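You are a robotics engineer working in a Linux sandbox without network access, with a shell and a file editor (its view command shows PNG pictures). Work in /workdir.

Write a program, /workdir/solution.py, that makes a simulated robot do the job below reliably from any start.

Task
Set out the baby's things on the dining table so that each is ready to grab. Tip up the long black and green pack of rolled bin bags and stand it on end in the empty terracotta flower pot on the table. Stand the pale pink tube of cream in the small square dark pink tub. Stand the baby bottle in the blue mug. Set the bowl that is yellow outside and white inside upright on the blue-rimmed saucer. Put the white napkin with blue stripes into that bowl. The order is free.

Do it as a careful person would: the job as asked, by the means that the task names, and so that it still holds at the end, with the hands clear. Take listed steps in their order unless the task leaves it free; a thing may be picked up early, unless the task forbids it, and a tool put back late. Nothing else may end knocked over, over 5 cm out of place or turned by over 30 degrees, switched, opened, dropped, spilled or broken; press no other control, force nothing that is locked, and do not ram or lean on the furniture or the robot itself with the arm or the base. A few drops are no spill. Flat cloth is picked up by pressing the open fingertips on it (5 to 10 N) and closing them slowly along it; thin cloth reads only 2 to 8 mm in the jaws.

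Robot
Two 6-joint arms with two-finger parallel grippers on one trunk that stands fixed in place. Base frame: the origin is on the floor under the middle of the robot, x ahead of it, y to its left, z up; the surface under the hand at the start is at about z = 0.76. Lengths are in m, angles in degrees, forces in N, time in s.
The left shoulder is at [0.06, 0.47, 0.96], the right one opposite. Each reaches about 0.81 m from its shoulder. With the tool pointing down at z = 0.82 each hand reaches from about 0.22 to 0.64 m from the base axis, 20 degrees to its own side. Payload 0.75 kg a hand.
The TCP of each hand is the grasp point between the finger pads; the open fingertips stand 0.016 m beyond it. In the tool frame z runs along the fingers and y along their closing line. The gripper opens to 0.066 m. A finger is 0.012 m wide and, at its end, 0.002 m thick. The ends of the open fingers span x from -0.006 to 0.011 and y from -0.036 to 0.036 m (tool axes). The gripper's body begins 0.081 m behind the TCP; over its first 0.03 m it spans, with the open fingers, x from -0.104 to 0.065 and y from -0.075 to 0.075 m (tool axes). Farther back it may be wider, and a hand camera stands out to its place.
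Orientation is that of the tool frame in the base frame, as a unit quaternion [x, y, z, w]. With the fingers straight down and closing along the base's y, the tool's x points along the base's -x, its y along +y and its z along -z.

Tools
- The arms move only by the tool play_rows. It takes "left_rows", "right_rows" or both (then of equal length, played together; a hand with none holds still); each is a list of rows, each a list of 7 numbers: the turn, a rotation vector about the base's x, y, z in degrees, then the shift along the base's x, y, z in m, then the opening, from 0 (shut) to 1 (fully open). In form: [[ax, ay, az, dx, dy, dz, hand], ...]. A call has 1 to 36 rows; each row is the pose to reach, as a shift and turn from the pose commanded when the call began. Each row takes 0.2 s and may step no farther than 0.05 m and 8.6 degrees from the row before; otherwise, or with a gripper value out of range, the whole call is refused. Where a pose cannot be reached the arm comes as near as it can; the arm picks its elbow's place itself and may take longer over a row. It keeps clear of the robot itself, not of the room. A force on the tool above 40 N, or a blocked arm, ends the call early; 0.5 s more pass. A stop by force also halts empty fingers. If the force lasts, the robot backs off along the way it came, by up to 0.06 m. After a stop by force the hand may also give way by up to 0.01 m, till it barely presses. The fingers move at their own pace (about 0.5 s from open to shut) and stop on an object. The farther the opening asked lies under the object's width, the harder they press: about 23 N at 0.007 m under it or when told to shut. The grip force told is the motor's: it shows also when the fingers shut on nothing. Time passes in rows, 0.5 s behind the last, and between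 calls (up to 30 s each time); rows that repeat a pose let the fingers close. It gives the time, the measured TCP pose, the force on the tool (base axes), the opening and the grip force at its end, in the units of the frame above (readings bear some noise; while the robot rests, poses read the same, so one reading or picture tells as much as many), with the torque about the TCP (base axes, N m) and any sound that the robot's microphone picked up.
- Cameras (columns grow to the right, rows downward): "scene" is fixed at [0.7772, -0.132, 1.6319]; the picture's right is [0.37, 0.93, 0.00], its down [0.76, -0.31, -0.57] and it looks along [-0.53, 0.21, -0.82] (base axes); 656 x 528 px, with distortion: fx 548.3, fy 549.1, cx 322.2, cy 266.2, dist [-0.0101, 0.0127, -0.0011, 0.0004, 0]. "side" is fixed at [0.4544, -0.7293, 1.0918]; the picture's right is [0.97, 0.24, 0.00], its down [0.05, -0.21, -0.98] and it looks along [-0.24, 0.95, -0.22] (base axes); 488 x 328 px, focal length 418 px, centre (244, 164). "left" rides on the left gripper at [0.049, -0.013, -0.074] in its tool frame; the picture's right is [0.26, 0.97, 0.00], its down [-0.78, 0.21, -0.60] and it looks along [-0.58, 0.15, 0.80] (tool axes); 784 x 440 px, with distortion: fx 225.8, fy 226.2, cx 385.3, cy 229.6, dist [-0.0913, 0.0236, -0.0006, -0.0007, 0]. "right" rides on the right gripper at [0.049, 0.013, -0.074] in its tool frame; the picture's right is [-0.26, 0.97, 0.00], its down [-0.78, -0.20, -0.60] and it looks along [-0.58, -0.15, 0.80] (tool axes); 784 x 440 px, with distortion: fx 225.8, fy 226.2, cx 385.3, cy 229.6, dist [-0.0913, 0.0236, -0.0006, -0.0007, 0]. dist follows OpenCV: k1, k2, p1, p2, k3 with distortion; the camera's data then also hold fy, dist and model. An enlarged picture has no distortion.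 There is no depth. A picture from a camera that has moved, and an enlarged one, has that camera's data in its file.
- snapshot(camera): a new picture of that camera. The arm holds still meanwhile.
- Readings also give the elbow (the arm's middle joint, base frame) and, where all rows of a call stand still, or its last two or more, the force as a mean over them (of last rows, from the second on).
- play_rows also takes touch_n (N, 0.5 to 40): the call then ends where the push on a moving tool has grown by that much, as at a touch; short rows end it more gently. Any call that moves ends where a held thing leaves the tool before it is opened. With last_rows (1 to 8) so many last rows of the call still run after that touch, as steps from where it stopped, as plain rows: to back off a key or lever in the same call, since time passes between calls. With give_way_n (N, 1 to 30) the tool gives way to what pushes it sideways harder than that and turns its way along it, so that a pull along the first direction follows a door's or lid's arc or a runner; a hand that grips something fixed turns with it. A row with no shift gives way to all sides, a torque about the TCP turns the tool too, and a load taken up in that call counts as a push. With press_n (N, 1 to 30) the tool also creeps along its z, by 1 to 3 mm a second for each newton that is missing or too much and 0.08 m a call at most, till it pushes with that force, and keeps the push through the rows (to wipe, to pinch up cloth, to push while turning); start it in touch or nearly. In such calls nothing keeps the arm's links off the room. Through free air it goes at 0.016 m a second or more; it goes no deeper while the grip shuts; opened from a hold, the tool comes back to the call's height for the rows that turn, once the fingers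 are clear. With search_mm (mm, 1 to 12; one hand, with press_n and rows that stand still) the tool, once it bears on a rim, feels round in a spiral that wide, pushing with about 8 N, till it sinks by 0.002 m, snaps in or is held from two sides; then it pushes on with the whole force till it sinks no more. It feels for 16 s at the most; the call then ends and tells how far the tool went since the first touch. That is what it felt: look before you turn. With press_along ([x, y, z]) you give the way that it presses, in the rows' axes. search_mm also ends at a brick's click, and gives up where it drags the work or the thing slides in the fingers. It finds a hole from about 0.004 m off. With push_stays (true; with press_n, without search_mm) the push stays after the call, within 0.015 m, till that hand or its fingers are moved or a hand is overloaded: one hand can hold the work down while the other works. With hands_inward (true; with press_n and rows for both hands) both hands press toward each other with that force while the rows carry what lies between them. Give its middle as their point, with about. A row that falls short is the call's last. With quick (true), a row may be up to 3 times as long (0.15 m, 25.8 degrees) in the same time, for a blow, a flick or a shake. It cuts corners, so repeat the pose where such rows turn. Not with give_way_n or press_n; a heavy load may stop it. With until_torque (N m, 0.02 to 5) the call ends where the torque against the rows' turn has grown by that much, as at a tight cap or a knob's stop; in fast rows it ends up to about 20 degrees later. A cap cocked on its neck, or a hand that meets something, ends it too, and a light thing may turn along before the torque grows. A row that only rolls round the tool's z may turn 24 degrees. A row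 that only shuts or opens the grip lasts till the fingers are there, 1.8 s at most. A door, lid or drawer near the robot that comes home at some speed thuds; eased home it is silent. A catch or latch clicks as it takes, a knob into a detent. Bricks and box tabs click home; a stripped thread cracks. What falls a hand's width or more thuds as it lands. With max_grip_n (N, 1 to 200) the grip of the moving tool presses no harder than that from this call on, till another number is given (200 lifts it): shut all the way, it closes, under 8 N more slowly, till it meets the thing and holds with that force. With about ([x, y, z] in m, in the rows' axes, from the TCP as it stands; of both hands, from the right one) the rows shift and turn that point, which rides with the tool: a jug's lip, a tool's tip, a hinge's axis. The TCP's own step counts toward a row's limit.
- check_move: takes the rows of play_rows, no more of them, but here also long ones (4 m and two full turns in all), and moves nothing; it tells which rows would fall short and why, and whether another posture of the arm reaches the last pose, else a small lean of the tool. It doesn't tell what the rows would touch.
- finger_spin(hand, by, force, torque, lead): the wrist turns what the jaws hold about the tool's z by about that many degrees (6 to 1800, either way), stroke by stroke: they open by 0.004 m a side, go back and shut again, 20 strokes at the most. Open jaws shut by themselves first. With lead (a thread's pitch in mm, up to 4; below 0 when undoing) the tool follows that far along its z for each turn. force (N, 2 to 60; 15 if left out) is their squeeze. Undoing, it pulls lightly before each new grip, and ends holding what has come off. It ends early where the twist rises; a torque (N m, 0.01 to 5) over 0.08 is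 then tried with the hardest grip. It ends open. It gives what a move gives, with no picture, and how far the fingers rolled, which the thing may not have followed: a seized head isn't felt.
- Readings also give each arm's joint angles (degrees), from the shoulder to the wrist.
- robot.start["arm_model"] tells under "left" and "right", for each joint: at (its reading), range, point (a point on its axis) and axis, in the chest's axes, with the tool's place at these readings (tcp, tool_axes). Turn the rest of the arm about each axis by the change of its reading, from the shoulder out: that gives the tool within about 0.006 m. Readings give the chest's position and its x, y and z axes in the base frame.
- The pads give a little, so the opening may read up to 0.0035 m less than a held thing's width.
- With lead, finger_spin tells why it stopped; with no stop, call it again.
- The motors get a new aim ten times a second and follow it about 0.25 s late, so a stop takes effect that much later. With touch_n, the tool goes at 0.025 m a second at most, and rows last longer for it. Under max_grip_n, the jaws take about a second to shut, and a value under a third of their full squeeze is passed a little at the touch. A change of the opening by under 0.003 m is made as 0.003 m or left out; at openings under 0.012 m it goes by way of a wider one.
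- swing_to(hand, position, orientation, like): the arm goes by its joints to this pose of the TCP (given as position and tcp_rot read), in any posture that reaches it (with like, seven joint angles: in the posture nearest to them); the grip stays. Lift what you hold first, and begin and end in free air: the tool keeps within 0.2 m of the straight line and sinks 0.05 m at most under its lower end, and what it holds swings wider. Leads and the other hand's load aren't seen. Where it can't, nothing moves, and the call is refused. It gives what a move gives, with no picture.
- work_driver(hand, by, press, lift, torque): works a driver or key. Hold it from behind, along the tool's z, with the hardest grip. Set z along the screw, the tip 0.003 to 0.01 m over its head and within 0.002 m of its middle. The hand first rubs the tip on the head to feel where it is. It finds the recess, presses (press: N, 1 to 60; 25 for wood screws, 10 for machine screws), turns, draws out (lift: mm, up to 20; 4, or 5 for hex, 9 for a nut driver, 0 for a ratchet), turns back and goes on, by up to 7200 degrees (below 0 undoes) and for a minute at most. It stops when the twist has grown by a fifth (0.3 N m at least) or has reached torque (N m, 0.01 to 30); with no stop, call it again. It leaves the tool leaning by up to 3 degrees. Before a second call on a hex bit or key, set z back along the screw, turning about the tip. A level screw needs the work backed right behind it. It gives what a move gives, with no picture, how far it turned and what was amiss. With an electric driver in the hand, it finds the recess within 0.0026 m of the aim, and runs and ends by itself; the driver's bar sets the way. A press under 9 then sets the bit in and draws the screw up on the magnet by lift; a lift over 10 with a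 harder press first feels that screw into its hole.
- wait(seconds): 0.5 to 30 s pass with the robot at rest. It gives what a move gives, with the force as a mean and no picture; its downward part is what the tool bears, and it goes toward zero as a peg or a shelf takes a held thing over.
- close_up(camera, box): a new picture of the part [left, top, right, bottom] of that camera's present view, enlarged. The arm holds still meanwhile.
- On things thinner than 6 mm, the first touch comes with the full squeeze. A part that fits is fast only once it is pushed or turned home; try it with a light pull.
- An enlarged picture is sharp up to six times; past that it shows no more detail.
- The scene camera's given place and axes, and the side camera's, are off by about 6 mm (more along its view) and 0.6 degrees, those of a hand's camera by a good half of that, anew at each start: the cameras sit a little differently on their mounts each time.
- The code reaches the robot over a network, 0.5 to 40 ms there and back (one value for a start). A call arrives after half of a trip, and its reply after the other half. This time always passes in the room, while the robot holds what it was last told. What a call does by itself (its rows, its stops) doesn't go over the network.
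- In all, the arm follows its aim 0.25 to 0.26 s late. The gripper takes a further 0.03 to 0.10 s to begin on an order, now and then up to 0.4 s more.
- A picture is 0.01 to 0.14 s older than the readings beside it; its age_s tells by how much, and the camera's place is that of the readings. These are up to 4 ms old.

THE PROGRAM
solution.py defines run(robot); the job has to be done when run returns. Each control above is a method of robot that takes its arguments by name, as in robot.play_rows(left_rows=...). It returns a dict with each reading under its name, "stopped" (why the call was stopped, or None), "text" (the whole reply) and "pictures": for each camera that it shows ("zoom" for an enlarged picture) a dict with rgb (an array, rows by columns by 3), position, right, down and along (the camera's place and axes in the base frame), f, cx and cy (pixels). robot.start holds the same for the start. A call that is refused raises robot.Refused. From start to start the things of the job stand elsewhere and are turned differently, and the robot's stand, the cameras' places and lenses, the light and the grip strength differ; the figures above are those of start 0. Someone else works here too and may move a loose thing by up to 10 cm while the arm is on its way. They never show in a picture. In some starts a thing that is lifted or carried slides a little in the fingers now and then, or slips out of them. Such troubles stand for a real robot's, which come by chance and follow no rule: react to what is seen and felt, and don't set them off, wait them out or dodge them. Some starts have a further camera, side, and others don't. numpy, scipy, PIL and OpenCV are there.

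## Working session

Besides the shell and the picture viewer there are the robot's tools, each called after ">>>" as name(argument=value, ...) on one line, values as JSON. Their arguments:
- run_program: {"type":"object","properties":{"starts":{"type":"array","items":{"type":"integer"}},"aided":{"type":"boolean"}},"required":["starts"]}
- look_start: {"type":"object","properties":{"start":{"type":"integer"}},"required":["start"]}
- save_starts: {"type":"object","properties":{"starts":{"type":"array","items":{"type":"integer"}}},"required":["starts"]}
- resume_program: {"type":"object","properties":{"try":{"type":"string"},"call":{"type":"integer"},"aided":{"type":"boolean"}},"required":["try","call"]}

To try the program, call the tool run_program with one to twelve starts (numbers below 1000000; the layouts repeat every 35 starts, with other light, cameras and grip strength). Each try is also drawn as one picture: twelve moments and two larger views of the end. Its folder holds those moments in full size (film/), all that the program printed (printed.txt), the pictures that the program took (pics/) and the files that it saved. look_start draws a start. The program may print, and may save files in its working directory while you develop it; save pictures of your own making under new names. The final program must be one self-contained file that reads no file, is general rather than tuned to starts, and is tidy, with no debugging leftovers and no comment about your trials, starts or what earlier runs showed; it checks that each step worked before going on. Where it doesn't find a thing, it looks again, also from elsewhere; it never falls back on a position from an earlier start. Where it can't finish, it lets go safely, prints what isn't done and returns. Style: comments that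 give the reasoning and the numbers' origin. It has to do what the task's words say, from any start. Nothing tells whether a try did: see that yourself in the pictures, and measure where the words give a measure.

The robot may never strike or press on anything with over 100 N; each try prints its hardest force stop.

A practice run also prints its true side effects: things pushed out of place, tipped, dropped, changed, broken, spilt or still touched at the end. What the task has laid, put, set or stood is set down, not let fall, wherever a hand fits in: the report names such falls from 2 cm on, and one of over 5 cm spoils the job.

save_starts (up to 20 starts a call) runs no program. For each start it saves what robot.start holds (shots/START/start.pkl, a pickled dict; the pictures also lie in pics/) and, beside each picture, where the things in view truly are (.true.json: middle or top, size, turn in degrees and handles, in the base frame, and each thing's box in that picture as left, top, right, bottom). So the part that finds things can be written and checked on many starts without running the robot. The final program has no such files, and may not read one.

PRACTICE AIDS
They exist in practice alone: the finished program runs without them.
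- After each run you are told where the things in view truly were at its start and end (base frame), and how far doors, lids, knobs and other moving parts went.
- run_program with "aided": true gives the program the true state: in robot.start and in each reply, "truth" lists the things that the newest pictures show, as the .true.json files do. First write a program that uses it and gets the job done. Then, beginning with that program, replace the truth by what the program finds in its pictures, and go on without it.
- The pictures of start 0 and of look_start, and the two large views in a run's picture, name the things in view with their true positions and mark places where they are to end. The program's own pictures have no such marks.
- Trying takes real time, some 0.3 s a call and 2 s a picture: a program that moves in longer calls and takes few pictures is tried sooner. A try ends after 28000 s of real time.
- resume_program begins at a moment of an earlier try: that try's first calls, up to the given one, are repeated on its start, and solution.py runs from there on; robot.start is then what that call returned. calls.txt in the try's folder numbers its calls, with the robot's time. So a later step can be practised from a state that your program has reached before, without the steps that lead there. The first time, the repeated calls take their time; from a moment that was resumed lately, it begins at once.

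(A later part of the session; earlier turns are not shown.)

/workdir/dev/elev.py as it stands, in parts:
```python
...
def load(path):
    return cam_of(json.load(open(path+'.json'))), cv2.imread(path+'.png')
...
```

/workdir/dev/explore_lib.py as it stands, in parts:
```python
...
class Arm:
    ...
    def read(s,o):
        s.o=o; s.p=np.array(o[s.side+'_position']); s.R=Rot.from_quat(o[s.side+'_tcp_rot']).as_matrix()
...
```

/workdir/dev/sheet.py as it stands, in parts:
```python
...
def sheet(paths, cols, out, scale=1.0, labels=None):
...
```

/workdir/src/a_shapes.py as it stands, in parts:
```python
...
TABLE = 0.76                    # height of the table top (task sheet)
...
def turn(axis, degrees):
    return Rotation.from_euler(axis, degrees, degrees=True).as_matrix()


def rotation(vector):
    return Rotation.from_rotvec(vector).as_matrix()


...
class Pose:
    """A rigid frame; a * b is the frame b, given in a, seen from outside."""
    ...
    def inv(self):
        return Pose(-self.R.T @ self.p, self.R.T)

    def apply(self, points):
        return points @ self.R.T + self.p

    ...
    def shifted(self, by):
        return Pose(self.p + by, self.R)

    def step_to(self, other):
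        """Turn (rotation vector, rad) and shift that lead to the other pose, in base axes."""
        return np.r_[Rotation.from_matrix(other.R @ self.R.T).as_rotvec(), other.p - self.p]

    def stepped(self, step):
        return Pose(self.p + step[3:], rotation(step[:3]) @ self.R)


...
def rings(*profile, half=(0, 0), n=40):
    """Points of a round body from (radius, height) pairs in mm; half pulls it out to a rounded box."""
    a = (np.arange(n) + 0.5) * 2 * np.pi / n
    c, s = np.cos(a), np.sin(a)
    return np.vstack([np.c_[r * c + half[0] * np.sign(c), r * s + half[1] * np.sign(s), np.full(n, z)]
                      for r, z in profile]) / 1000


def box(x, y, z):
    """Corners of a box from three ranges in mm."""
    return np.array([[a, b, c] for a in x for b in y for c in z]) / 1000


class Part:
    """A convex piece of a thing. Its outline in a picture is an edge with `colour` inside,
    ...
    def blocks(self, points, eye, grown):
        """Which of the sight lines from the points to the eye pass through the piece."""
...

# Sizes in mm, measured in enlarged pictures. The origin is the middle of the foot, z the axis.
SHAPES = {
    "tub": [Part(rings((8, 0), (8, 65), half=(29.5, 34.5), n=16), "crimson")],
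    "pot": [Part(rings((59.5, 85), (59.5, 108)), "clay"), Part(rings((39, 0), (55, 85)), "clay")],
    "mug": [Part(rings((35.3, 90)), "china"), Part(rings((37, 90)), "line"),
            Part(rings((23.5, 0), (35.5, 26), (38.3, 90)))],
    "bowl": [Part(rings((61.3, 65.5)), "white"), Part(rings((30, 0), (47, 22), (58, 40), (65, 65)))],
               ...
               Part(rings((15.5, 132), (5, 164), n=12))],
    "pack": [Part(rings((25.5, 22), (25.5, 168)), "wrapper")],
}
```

View /workdir/view/e.jpg

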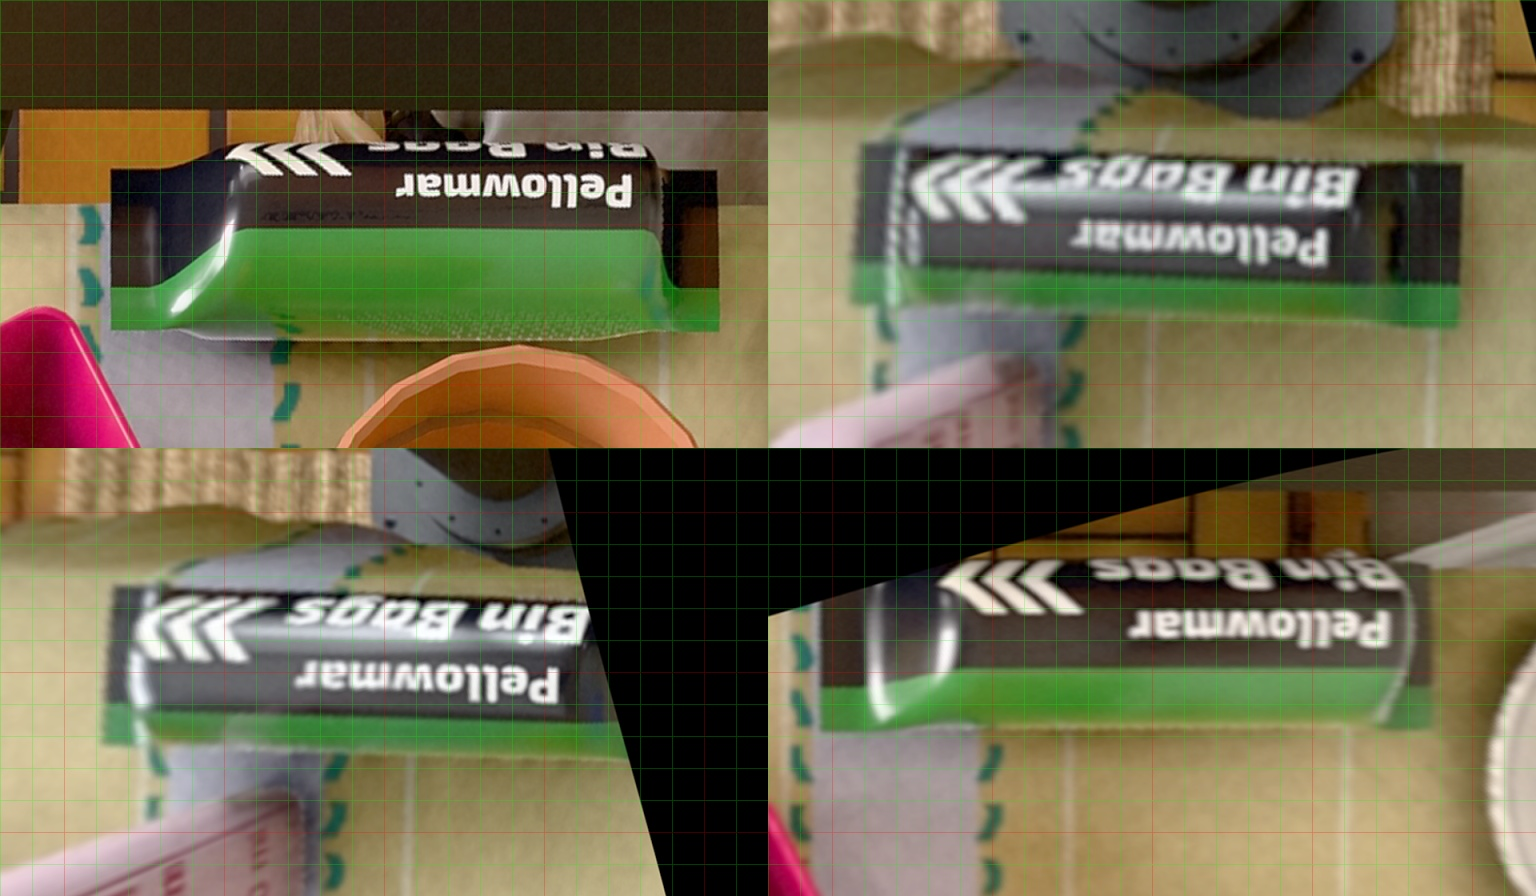

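```bash
cd /workdir; python3 - <<'E'
s=open('src/a_shapes.py').read()
s=s.replace('''    "pack": [Part(rings((25.5, 22), (25.5, 168)), "wrapper")],
}''','''    "pack": [Part(ROLL, "wrapper"), Part(box((-1, 1), (-25, 25), (0, 190)), "wrapper"),
             Part(np.maximum(ROLL, [-1, 0.0115, -1])[ROLL[:, 1] > 0.01], "green")],
}
HEIGHT = {name: max(part.points[:, 2].max() for part in parts) for name, parts in SHAPES.items()}
SYMMETRY = {"tub": 180, "tube": 180, "pack": 360}     # turn that looks the same; the others are round
LYING = {"pack": (turn("y", -90), 0.026), "tube": (turn("x", 90), 0.0125), "bottle": (turn("y", -90), 0.027)}


def resting(name, lying, x, y, yaw):
    """Pose of a thing that stands or lies on the table with its middle over x, y."""
    if not lying:
        return Pose((x, y, TABLE), turn("z", yaw))
    R, height = LYING[name]
    return Pose((x, y, TABLE + height), turn("z", yaw) @ R) * Pose((0, 0, -HEIGHT[name] / 2))


def finger(side, opening):
    """Corners of one finger in the tool frame. It tapers to the tip both ways."""
    sections = [(16, (-5, 8), 3), (-20, (-17, 17), 19), (-45, (-26, 28), 27), (-78, (-21, 21), 28)]
    points = np.vstack([box(x, (0, thick), (z,)) for z, x, thick in sections])
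    return (points + [0, opening / 2, 0]) * [1, side, 1]


# The rest of the hand in the tool frame: rail, motor, the two camera housings, wrist.
HAND_BODY = [box((-22, 22), (-76, 76), (-101, -75)), box((-38, 30), (-22, 22), (-137, -88)),
             box((-113, -38), (-22, 22), (-141, -100)), box((20, 64), (-27, 27), (-92, -71)),
             box((-38, 38), (-38, 38), (-235, -135))]
''')
s=s.replace('''# Sizes in mm, measured''','''# The pack's body: a roll that is pinched flat toward the two sealed ends.
ROLL = np.vstack([rings((25, 29), (25, 161)) * [1.04, 1, 1], rings((25, 15), (25, 175)) * [0.1, 1, 1]])

# Sizes in mm, measured''')
open('src/a_shapes.py','w').write(s)
E
cat > src/b_view.py <<'E'


# ----------------------------------------------------------------- pictures

# Colours as ranges of log(R/G), log(G/B) and log brightness, after the picture has been
# balanced so that the yellow tablecloth reads CLOTH. That takes out exposure and colour cast.
CLOTH = np.array([0.10, 0.32, 0.0])
COLOURS = {
    "crimson": [((0.7, 9), (-9, 0.05), (-9, 9))],
    "clay": [((0.40, 1.1), (0.22, 9), (-9, 0.3))],
    "white": [((-0.02, 0.14), (-0.02, 0.20), (-0.6, 9))],
    "china": [((-0.02, 0.16), (0.02, 0.23), (-1.5, 9))],
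    "pink": [((0.15, 0.55), (-0.2, 0.10), (-0.8, 9))],
    "salmon": [((0.19, 0.6), (-0.02, 0.19), (-0.8, 9))],
    "green": [((-9, -0.15), (0.25, 9), (-9, 9))],
    "wrapper": [((-9, -0.1), (0.2, 9), (-9, 9)), ((-9, 0.2), (-0.3, 0.15), (-9, -0.8))],
    "black": [((-9, 0.25), (-0.3, 0.2), (-9, -0.9))],
}
SOFT = np.array([0.05, 0.06, 0.3])      # over this much beyond its range a colour fades out


def sample(image, uv):
    flat = uv.reshape(len(uv), -1, 2).astype(np.float32)
    return cv2.remap(image, flat, None, cv2.INTER_LINEAR).reshape(uv.shape[:-1] + image.shape[2:])


class Body:
    """Something whose pose is estimated: a thing, a camera or a hand."""

    def __init__(self, pose, name=None):
        self.pose, self.name = pose, name
        self.carrier = None                 # the hand that holds it
        self.info = np.eye(6)               # inverse covariance of turn and shift

    def doubt(self, degrees, mm, axes=np.eye(3)):
        """Say how far the pose may be off about and along the given axes."""
        sigma = np.r_[np.radians(degrees) * np.ones(3), np.ones(3) * mm / 1000]
        both = np.kron(np.eye(2), axes)
        self.info = both @ np.diag(sigma ** -2) @ both.T
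        return self


def camera_pose(picture):
    axes = np.array([picture["right"], picture["down"], picture["along"]], float).T
    return Pose(picture["position"], Rotation.from_matrix(axes).as_matrix())


class View:
    """One picture, taken by a camera that sits at `mount` on `body`."""

    def __init__(self, picture, body, mount=Pose()):
        self.body, self.mount = body, mount
        self.f = np.array([picture["f"], picture.get("fy", picture["f"])])
        self.centre = np.array([picture["cx"], picture["cy"]])
        self.dist = np.array(picture.get("dist", np.zeros(5)))
        self.rgb = cv2.GaussianBlur(picture["rgb"].astype(np.float32), (0, 0), 0.7)
        self.free = np.pad(np.ones(np.array(self.rgb.shape[:2]) - 6, np.float32), 3)
        self.maps = {}
        r, g, b = np.log(self.rgb + 12).transpose(2, 0, 1)     # 12: keeps the grain of dark pixels small
        self.tone = np.dstack([r - g, g - b, (r + g + b) / 3])
        self.tone += (CLOTH - self.cloth_tone()).astype(np.float32)

    @property
    def pose(self):
        return self.body.pose * self.mount

    def cloth_tone(self):
        grid = np.stack(np.meshgrid(np.arange(0.25, 0.75, 0.01), np.arange(-0.2, 0.42, 0.01), TABLE), -1)
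        tones = sample(self.tone, self.project(grid.reshape(-1, 3)))
        yellow = (abs(tones[:, 0] - 0.1) < 0.16) & (abs(tones[:, 1] - 0.37) < 0.2) & (tones[:, 2] > 4.2)
        return np.median(tones[yellow], 0) if yellow.sum() > 30 else CLOTH + [0, 0, 5.1]

    def pixels(self, local):
        """Pixels of points in the camera's frame; points behind it land far outside the picture."""
        xy = np.clip(local[..., :2] / np.maximum(local[..., 2:], 1e-3), -4, 4)
        x, y = xy[..., 0], xy[..., 1]
        k1, k2, p1, p2, k3 = self.dist
        r2 = x * x + y * y
        k = 1 + r2 * (k1 + r2 * (k2 + r2 * k3))
        bent = np.stack([x * k + 2 * p1 * x * y + p2 * (r2 + 2 * x * x),
                         y * k + 2 * p2 * x * y + p1 * (r2 + 2 * y * y)], -1)
        return bent * self.f + self.centre

    def project(self, points):
        return self.pixels(self.pose.local(points))

    def like(self, colour):
        """How much each pixel looks like the colour, 0 to 1. For "line" it is the blueness."""
        if colour not in self.maps:
            if colour == "line":
                self.maps[colour] = -self.tone[..., 0] - self.tone[..., 1]
            else:
                fits = []
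                for ranges in np.array(COLOURS[colour], np.float32):
                    beyond = np.maximum(ranges[:, 0] - self.tone, self.tone - ranges[:, 1]) / SOFT
                    fits.append(np.clip(1 - np.maximum.reduce(list(beyond.transpose(2, 0, 1))), 0, 1))
                self.maps[colour] = np.max(fits, 0).astype(np.float32)
        return self.maps[colour]

    def outline(self, points, count):
        """Points along the outline of a convex set: in space, in pixels, and their outward normals."""
        local = self.pose.local(points)
        flat = np.clip(local[:, :2] / np.maximum(local[:, 2:], 0.004), -50, 50)
        loop = cv2.convexHull(flat.astype(np.float32), returnPoints=False)[:, 0]
        loop = np.r_[loop, loop[0]]
        run = np.r_[0, np.cumsum(np.linalg.norm(np.diff(flat[loop], axis=0), axis=1))]
        at = (np.arange(count) + 0.5) / count * run[-1]
        on, ahead, behind = (np.c_[tuple(np.interp(at + d, run, c) for c in points[loop].T)]
                             for d in (0, run[-1] / 200, -run[-1] / 200))
        along = self.project(ahead) - self.project(behind)
        along /= np.linalg.norm(along, axis=1, keepdims=True) + 1e-9
        return on, self.project(on), np.c_[along[:, 1], -along[:, 0]]

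    def cover(self, points, margin):
        """Mark what lies behind a piece of the robot as not seen."""
        depth = self.pose.local(points)[:, 2]
        if depth.max() > 0.02:
            forward = np.maximum(0.005 - depth, 0)[:, None] * self.pose.R[:, 2]
            polygon = np.clip(self.outline(points + forward, 300)[1], -3000, 3000).astype(np.int32)
            cv2.fillPoly(self.free, [polygon], 0)
            cv2.polylines(self.free, [polygon], True, 0, 2 * margin)

    def contrast(self, colour, uv, normal, gap):
        """How well the pixels `gap` to either side of the points fit an outline of the colour, 0 to 1."""
        image = self.like(colour)
        inside, outside = sample(image, uv - gap * normal), sample(image, uv + gap * normal)
        if colour == "line":        # the blue lines stand out by 0.1 to 0.5, by distance
            return np.clip((sample(image, uv) - np.maximum(inside, outside)) / 0.12, 0, 1)
        return np.clip(inside - outside, 0, 1)


class Trace:
    """The stretches of one part's outline that nothing hides in a view."""

    def __init__(self, view, thing, part, things):
        self.view, self.thing, self.colour = view, thing, part.colour
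        eye = view.pose.p
        self.depth = view.pose.local(thing.pose.apply(part.middle))[2]
        self.scale = view.f[0] / max(self.depth, 0.05) / 1000           # pixels per mm
        count = int(np.clip(part.radius * 1000 * self.scale * 1.2, 24, 70))
        points, uv, normal = view.outline(thing.pose.apply(part.points), count)
        seen = sample(view.free, uv) > 0.99
        seen &= self.depth > 0.03
        sight = (eye - points) / np.linalg.norm(eye - points, axis=1, keepdims=True)
        for other in things if seen.any() else ():
            for piece in SHAPES[other.name]:
                if piece is part or piece.planes is None:
                    continue
                if np.linalg.norm(np.cross(other.pose.apply(piece.middle) - points, sight), axis=1).min() > piece.radius + 0.003:
                    continue
                if other is not thing:
                    start, grown = points + 0.004 * sight, 0.002
                elif piece.colour == part.colour:       # no edge shows in front of the same colour either
                    start, grown = points - 0.2 * sight, -0.0005
                else:
                    start, grown = points + 0.004 * sight, -0.0005
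                seen &= ~piece.blocks(other.pose.local(start), other.pose.local(eye), grown)
        self.points, self.uv, self.normal = points[seen], uv[seen], normal[seen]
        self.weight = min(1.0, 30 / count)          # neighbouring points share their errors
        self.gap = max(1.8, 2.2 * self.scale) if self.colour == "line" else 1.8

    def match(self, reach):
        """For each point: pixels along its normal to the best edge within reach, and how good that is."""
        steps = np.arange(-reach - 1, reach + 1.1, 0.5)
        normal = self.normal[:, None]
        uv = self.uv[:, None] + steps[:, None] * normal
        fits = self.view.contrast(self.colour, uv, normal, self.gap) * sample(self.view.free, uv)
        if self.colour == "line":
            blue = self.view.like("line")
            peak = 2 * sample(blue, uv) - sample(blue, uv - self.gap * normal) - sample(blue, uv + self.gap * normal)
        else:
            peak = np.linalg.norm(sample(self.view.rgb, uv + 0.7 * normal) - sample(self.view.rgb, uv - 0.7 * normal), axis=2)
        # The colour says which edge it is, the steepest change says exactly where it lies.
        top = np.zeros(peak.shape, bool)
        top[:, 1:-1] = (peak[:, 1:-1] >= peak[:, 2:]) & (peak[:, 1:-1] > peak[:, :-2])
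        fits = cv2.dilate(fits, np.ones((1, 3))) * top
        best = (fits * np.maximum(peak, 0) ** 0.3 * np.exp(-0.5 * (steps / (1.2 * reach)) ** 2)).argmax(1)
        rows, best = np.arange(len(best)), np.clip(best, 1, len(steps) - 2)
        a, b, c = (peak[rows, best + k] for k in (-1, 0, 1))
        fine = np.clip((c - a) / np.maximum(2 * b - a - c, 1e-6) / 4, -0.25, 0.25)
        return steps[best] + fine, fits[rows, best]


def traces(views, wanted, things):
    found = [Trace(view, thing, part, things) for view in views for thing in wanted
             for part in SHAPES[thing.name] if part.colour]
    return [trace for trace in found if len(trace.points) > 2]


def support(views, thing, things):
    """Share of the thing's expected outline that the pictures show, and how many points that rests on."""
    hits = total = 0.0
    for trace in traces(views, [thing], things):
        offset, fits = trace.match(3)
        hits += trace.weight * (np.minimum(1.5 * fits, 1) * (abs(offset) < 1.3 + 0.8 * trace.scale)).sum()
        total += trace.weight * len(fits)
    return hits / max(total, 1), total


def fit(views, wanted, things, free, reaches=(8, 5, 3, 3)):
    """Move the `free` bodies until the outlines of the `wanted` things lie on the edges in the pictures.

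    Robust least squares, with each body's doubt as its prior. Returns the covariance of each body."""
    column = {body: slice(6 * i, 6 * i + 6) for i, body in enumerate(free)}
    prior = np.zeros((6 * len(free),) * 2)
    for body in free:
        prior[column[body], column[body]] = body.info
    moved, normal = np.zeros(len(prior)), prior
    for reach in reaches:
        rows, offsets, weights, widths = [], [], [], []
        for trace in traces(views, wanted, things):
            offset, fits = trace.match(reach)
            slope = np.stack([((trace.view.project(trace.points + 1e-4 * e) - trace.uv) * trace.normal).sum(1)
                              for e in np.eye(3)], 1) / 1e-4
            row = np.zeros((len(offset), len(prior)))
            for body, sign in ((trace.thing, 1), (trace.thing.carrier, 1), (trace.view.body, -1)):
                if body in column:
                    row[:, column[body]] += sign * np.c_[np.cross(trace.points - body.pose.p, slope), slope]
            sigma = np.hypot(0.7, 0.7 * trace.scale)        # grain of the picture, and 0.7 mm of the shapes
            rows.append(row)
            offsets.append(offset)
            weights.append(fits * trace.weight / sigma ** 2)
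            widths.append(np.full(len(offset), max(sigma, reach / 4)))
        if not rows:
            break
        J, offset, weight, width = (np.concatenate(v) for v in (rows, offsets, weights, widths))
        step = np.zeros(len(prior))
        for widen in (3, 2, 1.5, 1, 1, 1):
            w = weight / (1 + ((offset - J @ step) / (widen * 1.5 * width)) ** 2) ** 2
            normal = J.T @ (w[:, None] * J) + prior
            step = np.linalg.solve(normal, J.T @ (w * offset) - prior @ moved)
        moved += step
        held = [(thing, thing.carrier.pose.inv() * (thing.pose.stepped(step[column[thing]]) if thing in column else thing.pose))
                for thing in things if thing.carrier]
        for body in free:
            body.pose = body.pose.stepped(step[column[body]])
        for thing, grip in held:
            thing.pose = thing.carrier.pose * grip
    covariance = np.linalg.inv(normal)
    return {body: covariance[column[body], column[body]] for body in free}


def on_table(thing, mm):
    """Prior for a thing that rests on the table: it can only slide and turn."""
    return thing.doubt([0.05, 0.05, 2 * mm if thing.name in SYMMETRY else 0.05], np.array([mm, mm, 0.1]))


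def search(name, views, others, lying=False):
    """Look for a thing all over the part of the table that the arms reach. Returns it and its merit."""
    cell, tile = 0.005, 0.06
    near = np.arange(-tile / 2, tile / 2 - 1e-9, cell)
    offsets = np.stack(np.meshgrid(near, near, 0.0), -1).reshape(-1, 1, 3)
    parts = [part for part in SHAPES[name] if part.colour]
    key = [part for part in parts if part.colour != "line"][-1]
    yaws = np.arange(0, 360, 10) if lying else np.arange(0, SYMMETRY.get(name, 1), 20)
    peaks = []
    for x in np.arange(0.23, 0.76, tile):
        for y in np.arange(-0.27, 0.5, tile):
            middles = resting(name, lying, x, y, 0).apply(np.array([0, 0, key.middle[2]])) + 1.5 * offsets
            if max(sample(view.like(key.colour), view.project(middles)).mean() for view in views) < 0.04:
                continue
            best = (0, None)
            for yaw in yaws:
                pose = resting(name, lying, x, y, yaw)
                score = 0
                for view in views:
                    for part in parts:
                        points, _, normal = view.outline(pose.apply(part.points), 24)
                        uv = view.project(points + offsets)
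                        gap = 1.5 + cell * view.f[0] / np.linalg.norm(points[0] - view.pose.p)
                        score = score + (view.contrast(part.colour, uv, normal, gap) * sample(view.free, uv)).sum(1)
                if score.max() > best[0]:
                    best = (score.max(), pose.shifted(offsets[score.argmax(), 0]))
            peaks += [best] * (best[1] is not None)
    winner, merit = None, 0.0
    for _, pose in sorted(peaks, key=lambda peak: -peak[0])[:4]:
        thing = on_table(Body(pose, name), 15)
        fit(views, [thing], others + [thing], [thing], (6, 4, 3))
        share, total = support(views, thing, others + [thing])
        if share * total / (total + 10) > merit:
            winner, merit = thing, share * total / (total + 10)
    return winner, merit


def aim(view, things):
    """Rough alignment of a hand camera: the turn of the hand, up to 8 degrees, that fits the outlines best."""
    found = traces([view], [thing for thing in things if not thing.carrier], things)
    if not found:
        return
    for degrees, gap in ((np.arange(-7.5, 7.6, 1.5), 5), (np.arange(-1.5, 1.6, 0.5), 2.5)):
        turns = np.radians(np.stack(np.meshgrid(degrees, degrees, degrees[::2]), -1).reshape(-1, 3)) @ view.body.pose.R.T
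        back = rotation(-turns)
        score = -0.05 * (np.degrees(turns) ** 2).sum(1)
        for trace in found:
            pivot = view.body.pose.p
            uv = view.project(np.einsum("kij,nj->kni", back, trace.points - pivot) + pivot)
            score += trace.weight * (view.contrast(trace.colour, uv, trace.normal, gap) * sample(view.free, uv)).sum(1)
        view.body.pose = view.body.pose.stepped(np.r_[turns[score.argmax()], 0, 0, 0])
E
cat > dev/P.py <<'E'
import glob
for _f in sorted(glob.glob('/workdir/src/[ab]_*.py')): exec(compile(open(_f).read(),_f,'exec'))
import pickle,json,time
NAMES={'roll of bin bags':'pack','flower pot':'pot','hand cream tube':'tube','sponge caddy':'tub','baby bottle':'bottle','tea mug':'mug','breakfast bowl':'bowl','saucer':'saucer'}
def truth_things(T):
    out={}
    for t in T:
        if t['name'] in NAMES and 'centre' in t:
            n=NAMES[t['name']]; x,y=t['centre'][:2]
            if n=='mug': x-=.0143*np.cos(np.radians(t['yaw'])); y-=.0143*np.sin(np.radians(t['yaw']))
            out[n]=Body(resting(n,n=='pack',x,y,t['yaw']),n)
    return out
def mid(t): return t.pose.apply(np.array([0,0,HEIGHT[t.name]/2]))
def draw(view,things,k=1,match=True):
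    im=cv2.resize(np.clip(view.rgb[...,::-1]*(0.5+0.5*view.free[...,None]),0,255).astype(np.uint8),None,fx=k,fy=k,interpolation=cv2.INTER_CUBIC)
    for t in traces([view],things,things):
        off,fits=t.match(3)
        for u,o,f in zip(t.uv,off,fits):
            cv2.circle(im,tuple((((u+.5)*k-.5)*16).astype(int).tolist()),16,(0,255,0) if f>.3 and abs(o)<1.3+.8*t.scale else (0,0,255),-1,cv2.LINE_AA,4)
    return im
def hand_view(pic,tool,g):
    b=Body(tool); v=View(pic,b,tool.inv()*camera_pose(pic))
    for s in(-1,1): v.cover(tool.apply(finger(s,g)),8)
    return v
def tool_of(o,s): return Pose(o[s+'_position'],Rotation.from_quat(o[s+'_tcp_rot']).as_matrix())
E
cat > dev/t1.py <<'E'
import sys; sys.path.insert(0,'dev')
from P import *; from sheet import sheet
np.set_printoptions(precision=1,suppress=True,linewidth=200)
ims=[]
for i in map(int,sys.argv[1:]):
    d=pickle.load(open(f'shots/{i}/start.pkl','rb'))
    T=truth_things(json.load(open(f'shots/{i}/pics/000_scene.true.json'))['things']); things=list(T.values())
    for cam in ['scene','left']:
        p=d['pictures'][cam]; t0=time.time()
        if cam=='scene': v=View(p,Body(camera_pose(p)).doubt(.6,6)); p0=v.body.pose
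        else: v=hand_view(p,tool_of(d,cam),.066); v.body.doubt(3,8); p0=v.body.pose; aim(v,things)
        fit([v],things,things,[v.body],(10,6,4,3,3))
        s=p0.step_to(v.body.pose)
        print(i,cam,np.degrees(s[:3]),s[3:]*1000,' '.join('%s %.2f'%(t.name,support([v],t,things)[0]) for t in things),'%.2fs'%(time.time()-t0))
        im=draw(v,things,2); 
        c=(v.project(np.array([.36,.1,.8]))*2).astype(int); x0=np.clip(c[0]-480,0,im.shape[1]-960); y0=np.clip(c[1]-300,0,im.shape[0]-600); ims.append(im[y0:y0+600,x0:x0+960])
sheet(ims,2,'view/e.jpg')
E
python3 dev/t1.py 0 17
```

```text
0 scene [-0.3  0.1  0.2] [-5.3 -2.5 -1.6] pack 0.64 tube 0.86 bottle 0.76 bowl 0.97 saucer 0.60 tub 0.64 mug 0.84 pot 1.00 0.27s
0 left [-2.8 -0.1 -1.6] [-6.3 -9.7  3.8] pack 0.79 tube 0.58 bottle 0.59 bowl 0.63 saucer 0.65 tub 0.55 mug 0.61 pot 0.86 0.28s
17 scene [ 0.3  0.1 -0.1] [ 5.9 -5.1  6.9] pack 0.59 tube 0.53 bottle 0.49 bowl 0.82 saucer 0.73 pot 0.96 tub 0.76 mug 0.62 0.22s
17 left [-1.   2.  -1.2] [-4.4  8.2 -1.9] pack 0.54 tube 0.54 bottle 0.00 bowl 0.31 saucer 0.86 pot 0.90 tub 0.59 mug 0.00 0.20s
```

View /workdir/view/e.jpg

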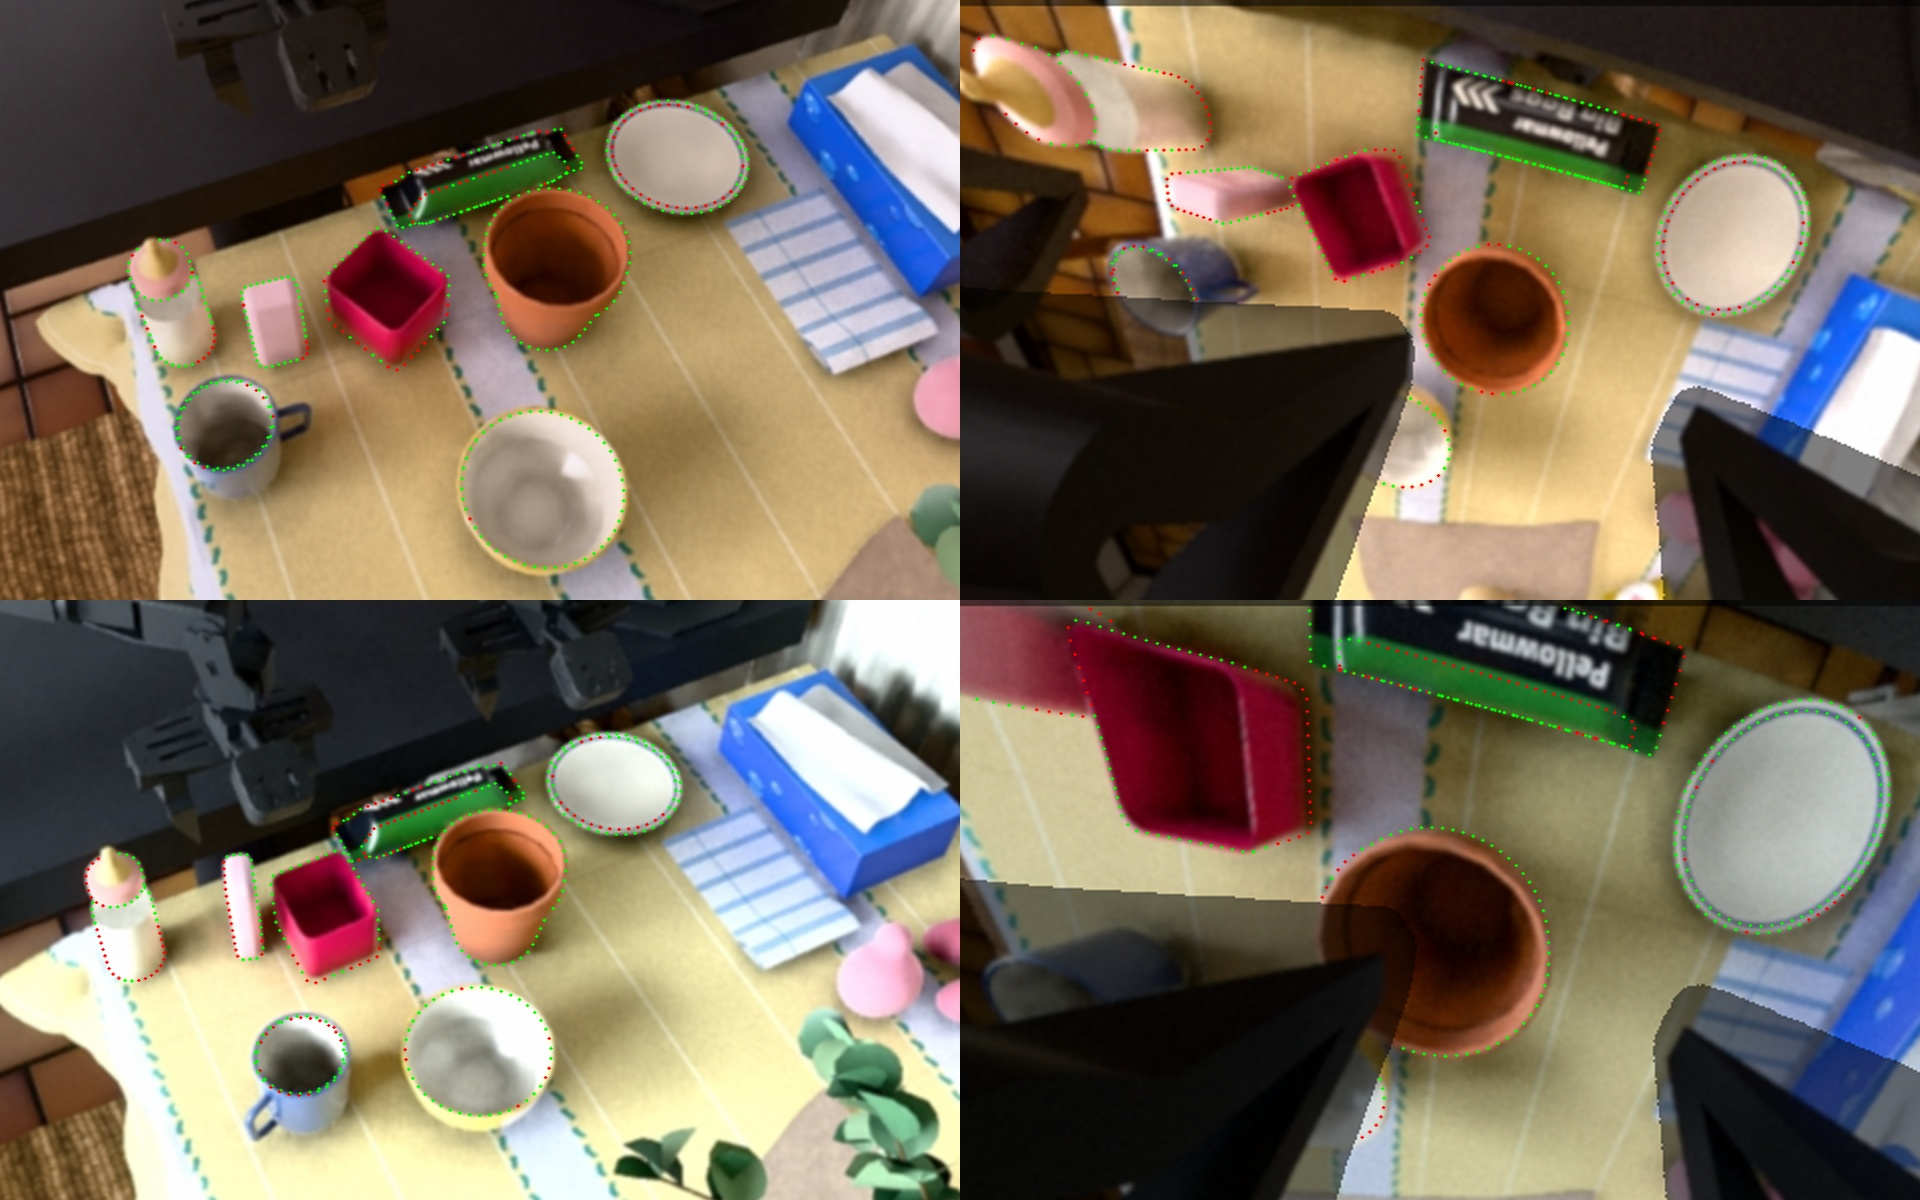

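```bash
cd /workdir; python3 - <<'E'
s=open('src/a_shapes.py').read()
s=s.replace('''    """Corners of one finger in the tool frame. It tapers to the tip both ways."""
    sections = [(16, (-5, 8), 3), (-20, (-17, 17), 19), (-45, (-26, 28), 27), (-78, (-21, 21), 28)]
    points = np.vstack([box(x, (0, thick), (z,)) for z, x, thick in sections])
    return (points + [0, opening / 2, 0]) * [1, side, 1]''','''    """One finger in the tool frame, as convex pieces from the tip back. It tapers both ways."""
    cuts = [box(x, y, (z,)) for z, x, y in FINGER]
    return [(np.vstack(pair) + [0, opening / 2, 0]) * [1, side, 1] for pair in zip(cuts, cuts[1:])]''')
s=s.replace('''def finger(side''','''# Cuts through a finger in mm: z, range of x, range of y from the gripping face.
FINGER = [(16, (-4, 7), (0, 2)), (-32, (-21, 20), (2, 24)), (-46, (-26, 29), (4, 27)), (-78, (-21, 21), (5, 28))]


def finger(side''')
s=s.replace('''rings((8, 0), (8, 65), half=(29.5, 34.5), n=16)''','''rings((5, 0), (8, 65), half=(29.5, 34.5), n=16)''')
open('src/a_shapes.py','w').write(s)
s=open('dev/P.py').read()
s=s.replace("    for s in(-1,1): v.cover(tool.apply(finger(s,g)),8)","    for s in(-1,1):\n        for q in finger(s,g): v.cover(tool.apply(q),10)")
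open('dev/P.py','w').write(s)
E
cat > dev/t2.py <<'E'
import sys; sys.path.insert(0,'dev')
from P import *; from sheet import sheet
np.set_printoptions(precision=2,suppress=True,linewidth=200)
def allviews(starts=range(0,40,1)):
    for i in starts:
        d=pickle.load(open(f'shots/{i}/start.pkl','rb'))
        T=truth_things(json.load(open(f'shots/{i}/pics/000_scene.true.json'))['things']); things=list(T.values())
        for cam,p in d['pictures'].items():
            if cam in('scene','side'): v=View(p,Body(camera_pose(p)).doubt(.6,6))
            else: v=hand_view(p,tool_of(d,cam),.066); v.body.doubt(3,8); aim(v,things)
            fit([v],things,things,[v.body],(10,6,4,3,3))
            yield i,cam,v,things
if __name__=='__main__':
    A={}
    for i,cam,v,things in allviews(range(0,40,2)):
        for th in things:
            for k,part in enumerate(SHAPES[th.name]):
                if not part.colour: continue
                t=Trace(v,th,part,things)
                if len(t.points)<3: continue
                off,fits=t.match(4)
                tin=sample(v.tone,t.uv+(np.clip(off,-2,2)*(fits>.3)-1.8)[:,None]*t.normal)
                A.setdefault((th.name,k,part.colour),[]).append(np.c_[th.pose.local(t.points)*1000,off/t.scale,fits,tin,np.full(len(off),cam in('left','right')),np.full(len(off),t.scale)])
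    for k,a in A.items():
        a=np.vstack(a); g=a[(a[:,4]>.4)&(a[:,9]>.5)]
        zs=np.unique(np.percentile(g[:,2],[0,10,30,50,70,90,100]).round())
        s=' '.join('z%d:%.1f'%(z,np.median(g[abs(g[:,2]-z)<4,3])) for z in zs if (abs(g[:,2]-z)<4).sum()>5)
        print(k,'hit %.2f'%(a[:,4]>.3).mean(),s,'| tone',*[np.percentile(a[:,5+j],[10,50,90]) for j in range(3)])
        if k[0]=='pack':
            print('   by y',' '.join('y%d:%.1f(%.2f)'%(y,np.median(g[abs(g[:,1]-y)<2.5,3]),(a[abs(a[:,1]-y)<2.5,4]>.3).mean()) for y in range(-25,26,5) if (abs(g[:,1]-y)<2.5).sum()>5))
E
python3 dev/t2.py
```

```text
('pack', 0, 'wrapper') hit 0.81 z15:0.7 z29:-0.6 z60:-0.8 z93:-0.9 z125:-1.0 z158:-1.1 z175:0.9 | tone [-0.62 -0.13  0.17] [-0.01  0.42  1.11] [-1.56 -0.96 -0.48]
   by y y-25:-0.6(0.64) y-20:-1.4(0.78) y-15:-1.8(0.78) y15:-1.2(0.83) y20:0.4(0.79) y25:-0.8(0.97)
('pack', 1, 'wrapper') hit 0.75 z0:-0.4 z30:-0.5 z88:-0.8 z145:-1.2 z190:-1.1 | tone [-0.69 -0.03  0.21] [0.04 0.5  1.04] [-1.81 -1.06 -0.63]
   by y y-25:-0.6(0.61) y-20:-1.0(0.44) y-15:-0.5(0.53) y-10:-0.3(0.58) y-5:-0.6(0.47) y0:-0.5(0.55) y5:-0.7(0.58) y10:-0.8(0.65) y15:-0.7(0.85) y20:-0.8(0.90) y25:-0.6(0.95)
('pack', 2, 'green') hit 0.90 z15:-0.3 z27:-0.4 z59:0.4 z94:-0.6 z128:0.3 z160:-0.5 z175:0.8 | tone [-0.78 -0.54 -0.22] [0.33 0.74 1.15] [-1.2  -0.87 -0.47]
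   by y y15:2.0(0.90) y20:-1.0(0.67) y25:-0.9(0.97)
('tube', 0, 'pink') hit 0.85 z2:-1.5 z7:-0.5 z37:-0.5 z79:-0.3 z103:-0.3 z108:-0.7 z110:-0.7 | tone [0.12 0.19 0.34] [-0.05  0.02  0.13] [-0.35  0.05  0.29]
('bottle', 0, 'white') hit 0.66 z0:-0.0 z5:0.1 z35:0.5 z62:0.7 z84:0.3 z86:0.2 | tone [0.02 0.08 0.18] [0.06 0.15 0.36] [-0.37  0.03  0.29]
('bottle', 1, 'salmon') hit 0.88 z116:0.3 z130:0.1 z132:0.1 | tone [0.14 0.25 0.36] [0.02 0.08 0.18] [-0.32  0.02  0.23]
('bowl', 0, 'white') hit 0.95 z65:0.1 z66:0.1 | tone [0.02 0.06 0.08] [0.07 0.13 0.21] [-0.17  0.12  0.34]
('saucer', 0, 'white') hit 0.97 z16:0.4 z18:0.4 | tone [-0.01  0.02  0.05] [-0.02  0.04  0.09] [-0.13  0.05  0.22]
('saucer', 1, 'line') hit 0.60 z18:0.1 | tone [-0.01  0.02  0.04] [-0.02  0.03  0.08] [-0.12  0.06  0.24]
('tub', 0, 'crimson') hit 0.94 z0:-1.0 z10:-0.5 z65:-1.1 | tone [0.83 1.46 2.06] [-1.   -0.48  0.06] [-1.35 -0.93 -0.4 ]
('mug', 0, 'china') hit 0.94 z90:0.6 | tone [0.   0.04 0.09] [0.01 0.07 0.17] [-1.15 -0.16  0.29]
('mug', 1, 'line') hit 0.62 z90:0.8 | tone [-0.03  0.01  0.05] [-0.09  0.01  0.09] [-0.94 -0.17  0.27]
('pot', 0, 'clay') hit 0.98 z85:-0.3 z87:-0.2 z108:-0.0 | tone [0.4  0.47 0.63] [0.26 0.39 0.71] [-0.87 -0.44 -0.14]
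('pot', 1, 'clay') hit 0.97 z0:0.2 z19:0.5 z48:0.8 | tone [0.4  0.46 0.53] [0.28 0.5  1.  ] [-1.27 -0.74 -0.26]
```

```bash
cd /workdir; python3 - <<'E'
s=open('src/a_shapes.py').read()
s=s.replace('np.maximum(ROLL, [-1, 0.0115, -1])[ROLL[:, 1] > 0.01]','np.maximum(ROLL, [-1, 0.01, -1])[ROLL[:, 1] > 0.009]')
open('src/a_shapes.py','w').write(s)
s=open('src/b_view.py').read()
s=s.replace('''self.maps[colour] = -self.tone[..., 0] - self.tone[..., 1]''','''self.maps[colour] = self.tone @ np.float32([-1, -1, -0.7])''')
s=s.replace('For "line" it is the blueness.','For "line": how blue and dark it is.')
s=s.replace('''"pink": [((0.15, 0.55), (-0.2, 0.10)''','''"pink": [((0.14, 0.55), (-0.2, 0.10)''').replace('''"salmon": [((0.19, 0.6)''','''"salmon": [((0.17, 0.6)''')
s=s.replace('''        self.rgb = cv2.GaussianBlur(picture["rgb"].astype(np.float32), (0, 0), 0.7)
''','''        self.rgb = cv2.GaussianBlur(picture["rgb"].astype(np.float32), (0, 0), 0.7)
        self.light = cv2.GaussianBlur(picture["rgb"].astype(np.float32) ** 2, (0, 0), 0.7)
''')
s=s.replace("sample(self.view.rgb, uv + 0.7 * normal) - sample(self.view.rgb, uv - 0.7 * normal)","sample(self.view.light, uv + 0.7 * normal) - sample(self.view.light, uv - 0.7 * normal)")
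open('src/b_view.py','w').write(s)
E
python3 dev/t2.py | cut -d'|' -f1
cat > dev/t3.py <<'E'
import sys; sys.path.insert(0,'dev')
from P import *; from sheet import sheet
cams=sys.argv[1].split(',')
for i in range(40):
    d=pickle.load(open(f'shots/{i}/start.pkl','rb'))
    T=truth_things(json.load(open(f'shots/{i}/pics/000_scene.true.json'))['things'])
    views=[View(d['pictures'][c],Body(camera_pose(d['pictures'][c])).doubt(.6,6)) for c in cams]
    t0=time.time(); things=[]; s=''
    for n in ['pot','tub','bowl','mug','tube','bottle','saucer','pack']:
        th,m=search(n,views,things,n=='pack')
        e=1000*np.linalg.norm(mid(th)-mid(T[n])) if th else 999
        if th: things.append(th)
        s+=' %s %3d %.2f%s'%(n,e,m,'!' if e>25 else ' ')
    print('%2d'%i,s,'%.1fs'%(time.time()-t0))
E
python3 dev/t3.py scene
```

```text
('pack', 0, 'wrapper') hit 0.81 z15:0.7 z29:-0.3 z59:-0.8 z92:-1.0 z125:-0.8 z157:-1.3 z175:1.1 
   by y y-25:-0.1(0.63) y-20:-1.0(0.79) y-15:-2.5(0.80) y15:-1.4(0.81) y20:0.0(0.79) y25:-0.7(0.97)
('pack', 1, 'wrapper') hit 0.74 z0:-0.1 z29:-0.2 z86:-0.6 z144:-1.0 z190:-0.6 
   by y y-25:-0.0(0.58) y-20:-1.3(0.40) y-15:-0.6(0.51) y-10:0.0(0.57) y-5:-0.1(0.47) y0:-0.4(0.53) y5:-0.7(0.55) y10:-0.3(0.73) y15:-0.4(0.90) y20:-0.5(0.88) y25:-0.4(0.95)
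('pack', 2, 'green') hit 0.86 z15:-1.5 z27:-1.3 z59:-0.8 z93:-0.8 z126:-0.9 z161:-1.3 z175:0.8 
   by y y10:-1.3(0.88) y15:-1.3(0.65) y20:-1.0(0.66) y25:-0.8(0.97)
('tube', 0, 'pink') hit 0.88 z2:-1.8 z7:-0.5 z38:-0.7 z81:-0.5 z103:-0.5 z108:-0.8 z110:-0.8 
('bottle', 0, 'white') hit 0.66 z0:-0.2 z5:0.1 z35:0.4 z62:0.4 z84:-0.0 z86:-0.0 
('bottle', 1, 'salmon') hit 0.91 z116:0.2 z130:-0.0 z132:-0.0 
('bowl', 0, 'white') hit 0.95 z65:0.1 z66:0.1 
('saucer', 0, 'white') hit 0.96 z16:0.3 z18:0.3 
('saucer', 1, 'line') hit 0.94 z18:0.1 
('tub', 0, 'crimson') hit 0.92 z0:-0.5 z15:0.1 z65:-0.8 
('mug', 0, 'china') hit 0.95 z90:0.7 
('mug', 1, 'line') hit 0.83 z90:0.9 
('pot', 0, 'clay') hit 0.97 z85:-0.2 z89:0.2 z108:0.1 
('pot', 1, 'clay') hit 0.95 z0:0.2 z20:0.4 z48:0.8 
 0  pot  10 0.77  tub  11 0.60  bowl  11 0.73  mug   9 0.72  tube  10 0.67  bottle  10 0.59  saucer  12 0.82  pack  11 0.60  1.6s
 1  pot  12 0.70  tub  14 0.67  bowl  13 0.71  mug  13 0.64  tube  14 0.59  bottle  15 0.63  saucer  13 0.81  pack  30 0.24! 1.1s
 2  pot  11 0.76  tub   9 0.62  bowl  12 0.74  mug  12 0.67  tube  10 0.52  bottle   9 0.61  saucer  13 0.76  pack   6 0.40  2.1s
 3  pot  16 0.61  tub  18 0.53  bowl  16 0.63  mug  19 0.67  tube  18 0.62  bottle  18 0.62  saucer  16 0.75  pack  12 0.53  2.1s
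 4  pot   4 0.74  tub   3 0.70  bowl   3 0.71  mug   3 0.64  tube   3 0.68  bottle   3 0.60  saucer   6 0.78  pack   3 0.39  1.4s
 5  pot  16 0.76  tub  17 0.64  bowl  15 0.71  mug  17 0.69  tube  17 0.67  bottle  16 0.50  saucer  16 0.74  pack  16 0.44  1.2s
 6  pot   7 0.65  tub   9 0.58  bowl   8 0.71  mug   9 0.59  tube   9 0.62  bottle  11 0.68  saucer   7 0.61  pack  15 0.50  2.2s
 7  pot  27 0.61! tub  20 0.68  bowl  17 0.43  mug  17 0.55  tube  19 0.72  bottle  16 0.69  saucer  30 0.50! pack  22 0.64  1.0s
 8  pot   5 0.74  tub   9 0.52  bowl 418 0.75! mug  12 0.67  tube  13 0.68  bottle  17 0.59  saucer 445 0.27! pack   8 0.41  2.2s
 9  pot  11 0.77  tub  10 0.74  bowl   9 0.74  mug  10 0.72  tube  10 0.69  bottle   9 0.77  saucer  14 0.53  pack  10 0.59  1.2s
10  pot   7 0.77  tub   7 0.68  bowl   7 0.71  mug   7 0.55  tube   8 0.69  bottle   5 0.56  saucer  11 0.52  pack   9 0.66  1.5s
11  pot   7 0.75  tub   8 0.75  bowl   6 0.72  mug   8 0.55  tube   8 0.67  bottle   8 0.61  saucer  10 0.38  pack 484 0.26! 1.5s
12  pot  16 0.69  tub  16 0.61  bowl  12 0.65  mug  13 0.72  tube  13 0.61  bottle  18 0.62  saucer  17 0.75  pack  17 0.38  1.7s
13  pot   4 0.76  tub   6 0.57  bowl   3 0.73  mug   5 0.68  tube   7 0.47  bottle   7 0.60  saucer   4 0.75  pack 501 0.25! 1.8s
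14  pot   6 0.75  tub   8 0.66  bowl   7 0.61  mug  10 0.71  tube  11 0.62  bottle  12 0.64  saucer   6 0.68  pack   8 0.48  2.7s
15  pot   9 0.73  tub   9 0.54  bowl   5 0.73  mug   8 0.67  tube   8 0.58  bottle  10 0.53  saucer  12 0.61  pack  14 0.63  1.2s
16  pot  18 0.69  tub  30 0.59! bowl  19 0.68  mug  31 0.48! tube  39 0.40! bottle  31 0.63! saucer  24 0.78  pack 443 0.39! 1.9s
17  pot   6 0.72  tub   5 0.71  bowl   2 0.69  mug   1 0.61  tube   4 0.41  bottle   2 0.45  saucer   8 0.74  pack   8 0.51  2.2s
18  pot  10 0.71  tub  11 0.59  bowl   8 0.75  mug  14 0.58  tube   8 0.50  bottle  12 0.54  saucer  10 0.76  pack   7 0.43  1.7s
19  pot  19 0.74  tub  21 0.57  bowl  18 0.72  mug  22 0.59  tube  21 0.63  bottle  23 0.72  saucer  18 0.81  pack  20 0.37  1.7s
20  pot   9 0.74  tub   6 0.73  bowl  10 0.54  mug   7 0.75  tube   7 0.70  bottle   5 0.56  saucer  11 0.76  pack   8 0.58  1.7s
21  pot  11 0.76  tub  11 0.62  bowl   8 0.65  mug  12 0.80  tube  13 0.65  bottle  13 0.65  saucer  10 0.77  pack  14 0.61  1.7s
22  pot  10 0.68  tub   9 0.53  bowl   8 0.72  mug  12 0.70  tube  14 0.55  bottle  13 0.67  saucer  12 0.83  pack  10 0.60  1.5s
23  pot   8 0.63  tub   7 0.57  bowl 271 0.56! mug   8 0.65  tube   7 0.34  bottle   7 0.64  saucer 546 0.23! pack 331 0.25! 2.2s
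24  pot   8 0.59  tub  11 0.73  bowl   7 0.70  mug  13 0.61  tube  14 0.68  bottle  14 0.65  saucer   9 0.61  pack  15 0.47  1.9s
25  pot   6 0.73  tub   8 0.67  bowl   7 0.65  mug  10 0.60  tube  14 0.65  bottle  11 0.44  saucer   7 0.79  pack   6 0.58  2.1s
26  pot  12 0.72  tub  10 0.70  bowl   9 0.75  mug   6 0.81  tube   7 0.58  bottle   7 0.75  saucer 160 0.22! pack  15 0.51  1.4s
27  pot  10 0.77  tub   9 0.49  bowl   8 0.72  mug   6 0.67  tube   8 0.58  bottle   7 0.67  saucer  13 0.71  pack  11 0.60  2.1s
28  pot   4 0.71  tub   4 0.60  bowl   2 0.73  mug   5 0.63  tube   8 0.49  bottle   6 0.61  saucer   4 0.72  pack   4 0.49  1.2s
29  pot   9 0.70  tub  11 0.56  bowl  13 0.74  mug  12 0.62  tube  11 0.57  bottle  11 0.62  saucer  10 0.76  pack   8 0.38  1.8s
30  pot   6 0.77  tub   7 0.49  bowl   4 0.61  mug   9 0.55  tube   7 0.58  bottle  10 0.55  saucer   6 0.76  pack   7 0.37  1.7s
31  pot   5 0.75  tub   4 0.50  bowl   5 0.73  mug   8 0.59  tube  17 0.56  bottle   5 0.58  saucer   6 0.82  pack   4 0.65  1.4s
32  pot   4 0.75  tub   1 0.65  bowl   1 0.73  mug   2 0.81  tube   1 0.58  bottle   1 0.69  saucer   7 0.74  pack   5 0.66  1.9s
33  pot   5 0.71  tub   6 0.65  bowl   4 0.71  mug   6 0.72  tube   6 0.52  bottle   8 0.66  saucer   3 0.79  pack   7 0.46  1.9s
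34  pot  15 0.72  tub  13 0.70  bowl  15 0.75  mug  13 0.66  tube  14 0.70  bottle  12 0.79  saucer  19 0.61  pack  15 0.65  1.2s
35  pot  16 0.72  tub  17 0.59  bowl  17 0.71  mug  18 0.67  tube  17 0.67  bottle  16 0.72  saucer  19 0.78  pack  17 0.67  1.8s
36  pot  27 0.71! tub  27 0.69! bowl  24 0.69  mug  27 0.66! tube  33 0.63! bottle  30 0.65! saucer  29 0.76! pack 334 0.32! 2.0s
37  pot  17 0.72  tub  16 0.71  bowl  12 0.54  mug  16 0.58  tube  31 0.37! bottle  19 0.54  saucer  19 0.53  pack  21 0.44  2.3s
38  pot   4 0.79  tub   4 0.61  bowl   4 0.75  mug   1 0.72  tube   2 0.37  bottle   3 0.68  saucer   5 0.59  pack  41 0.46! 1.3s
39  pot  20 0.58  tub  21 0.68  bowl 295 0.63! mug  20 0.57  tube  24 0.70  bottle  22 0.70  saucer 276 0.36! pack 426 0.25! 2.4s
```

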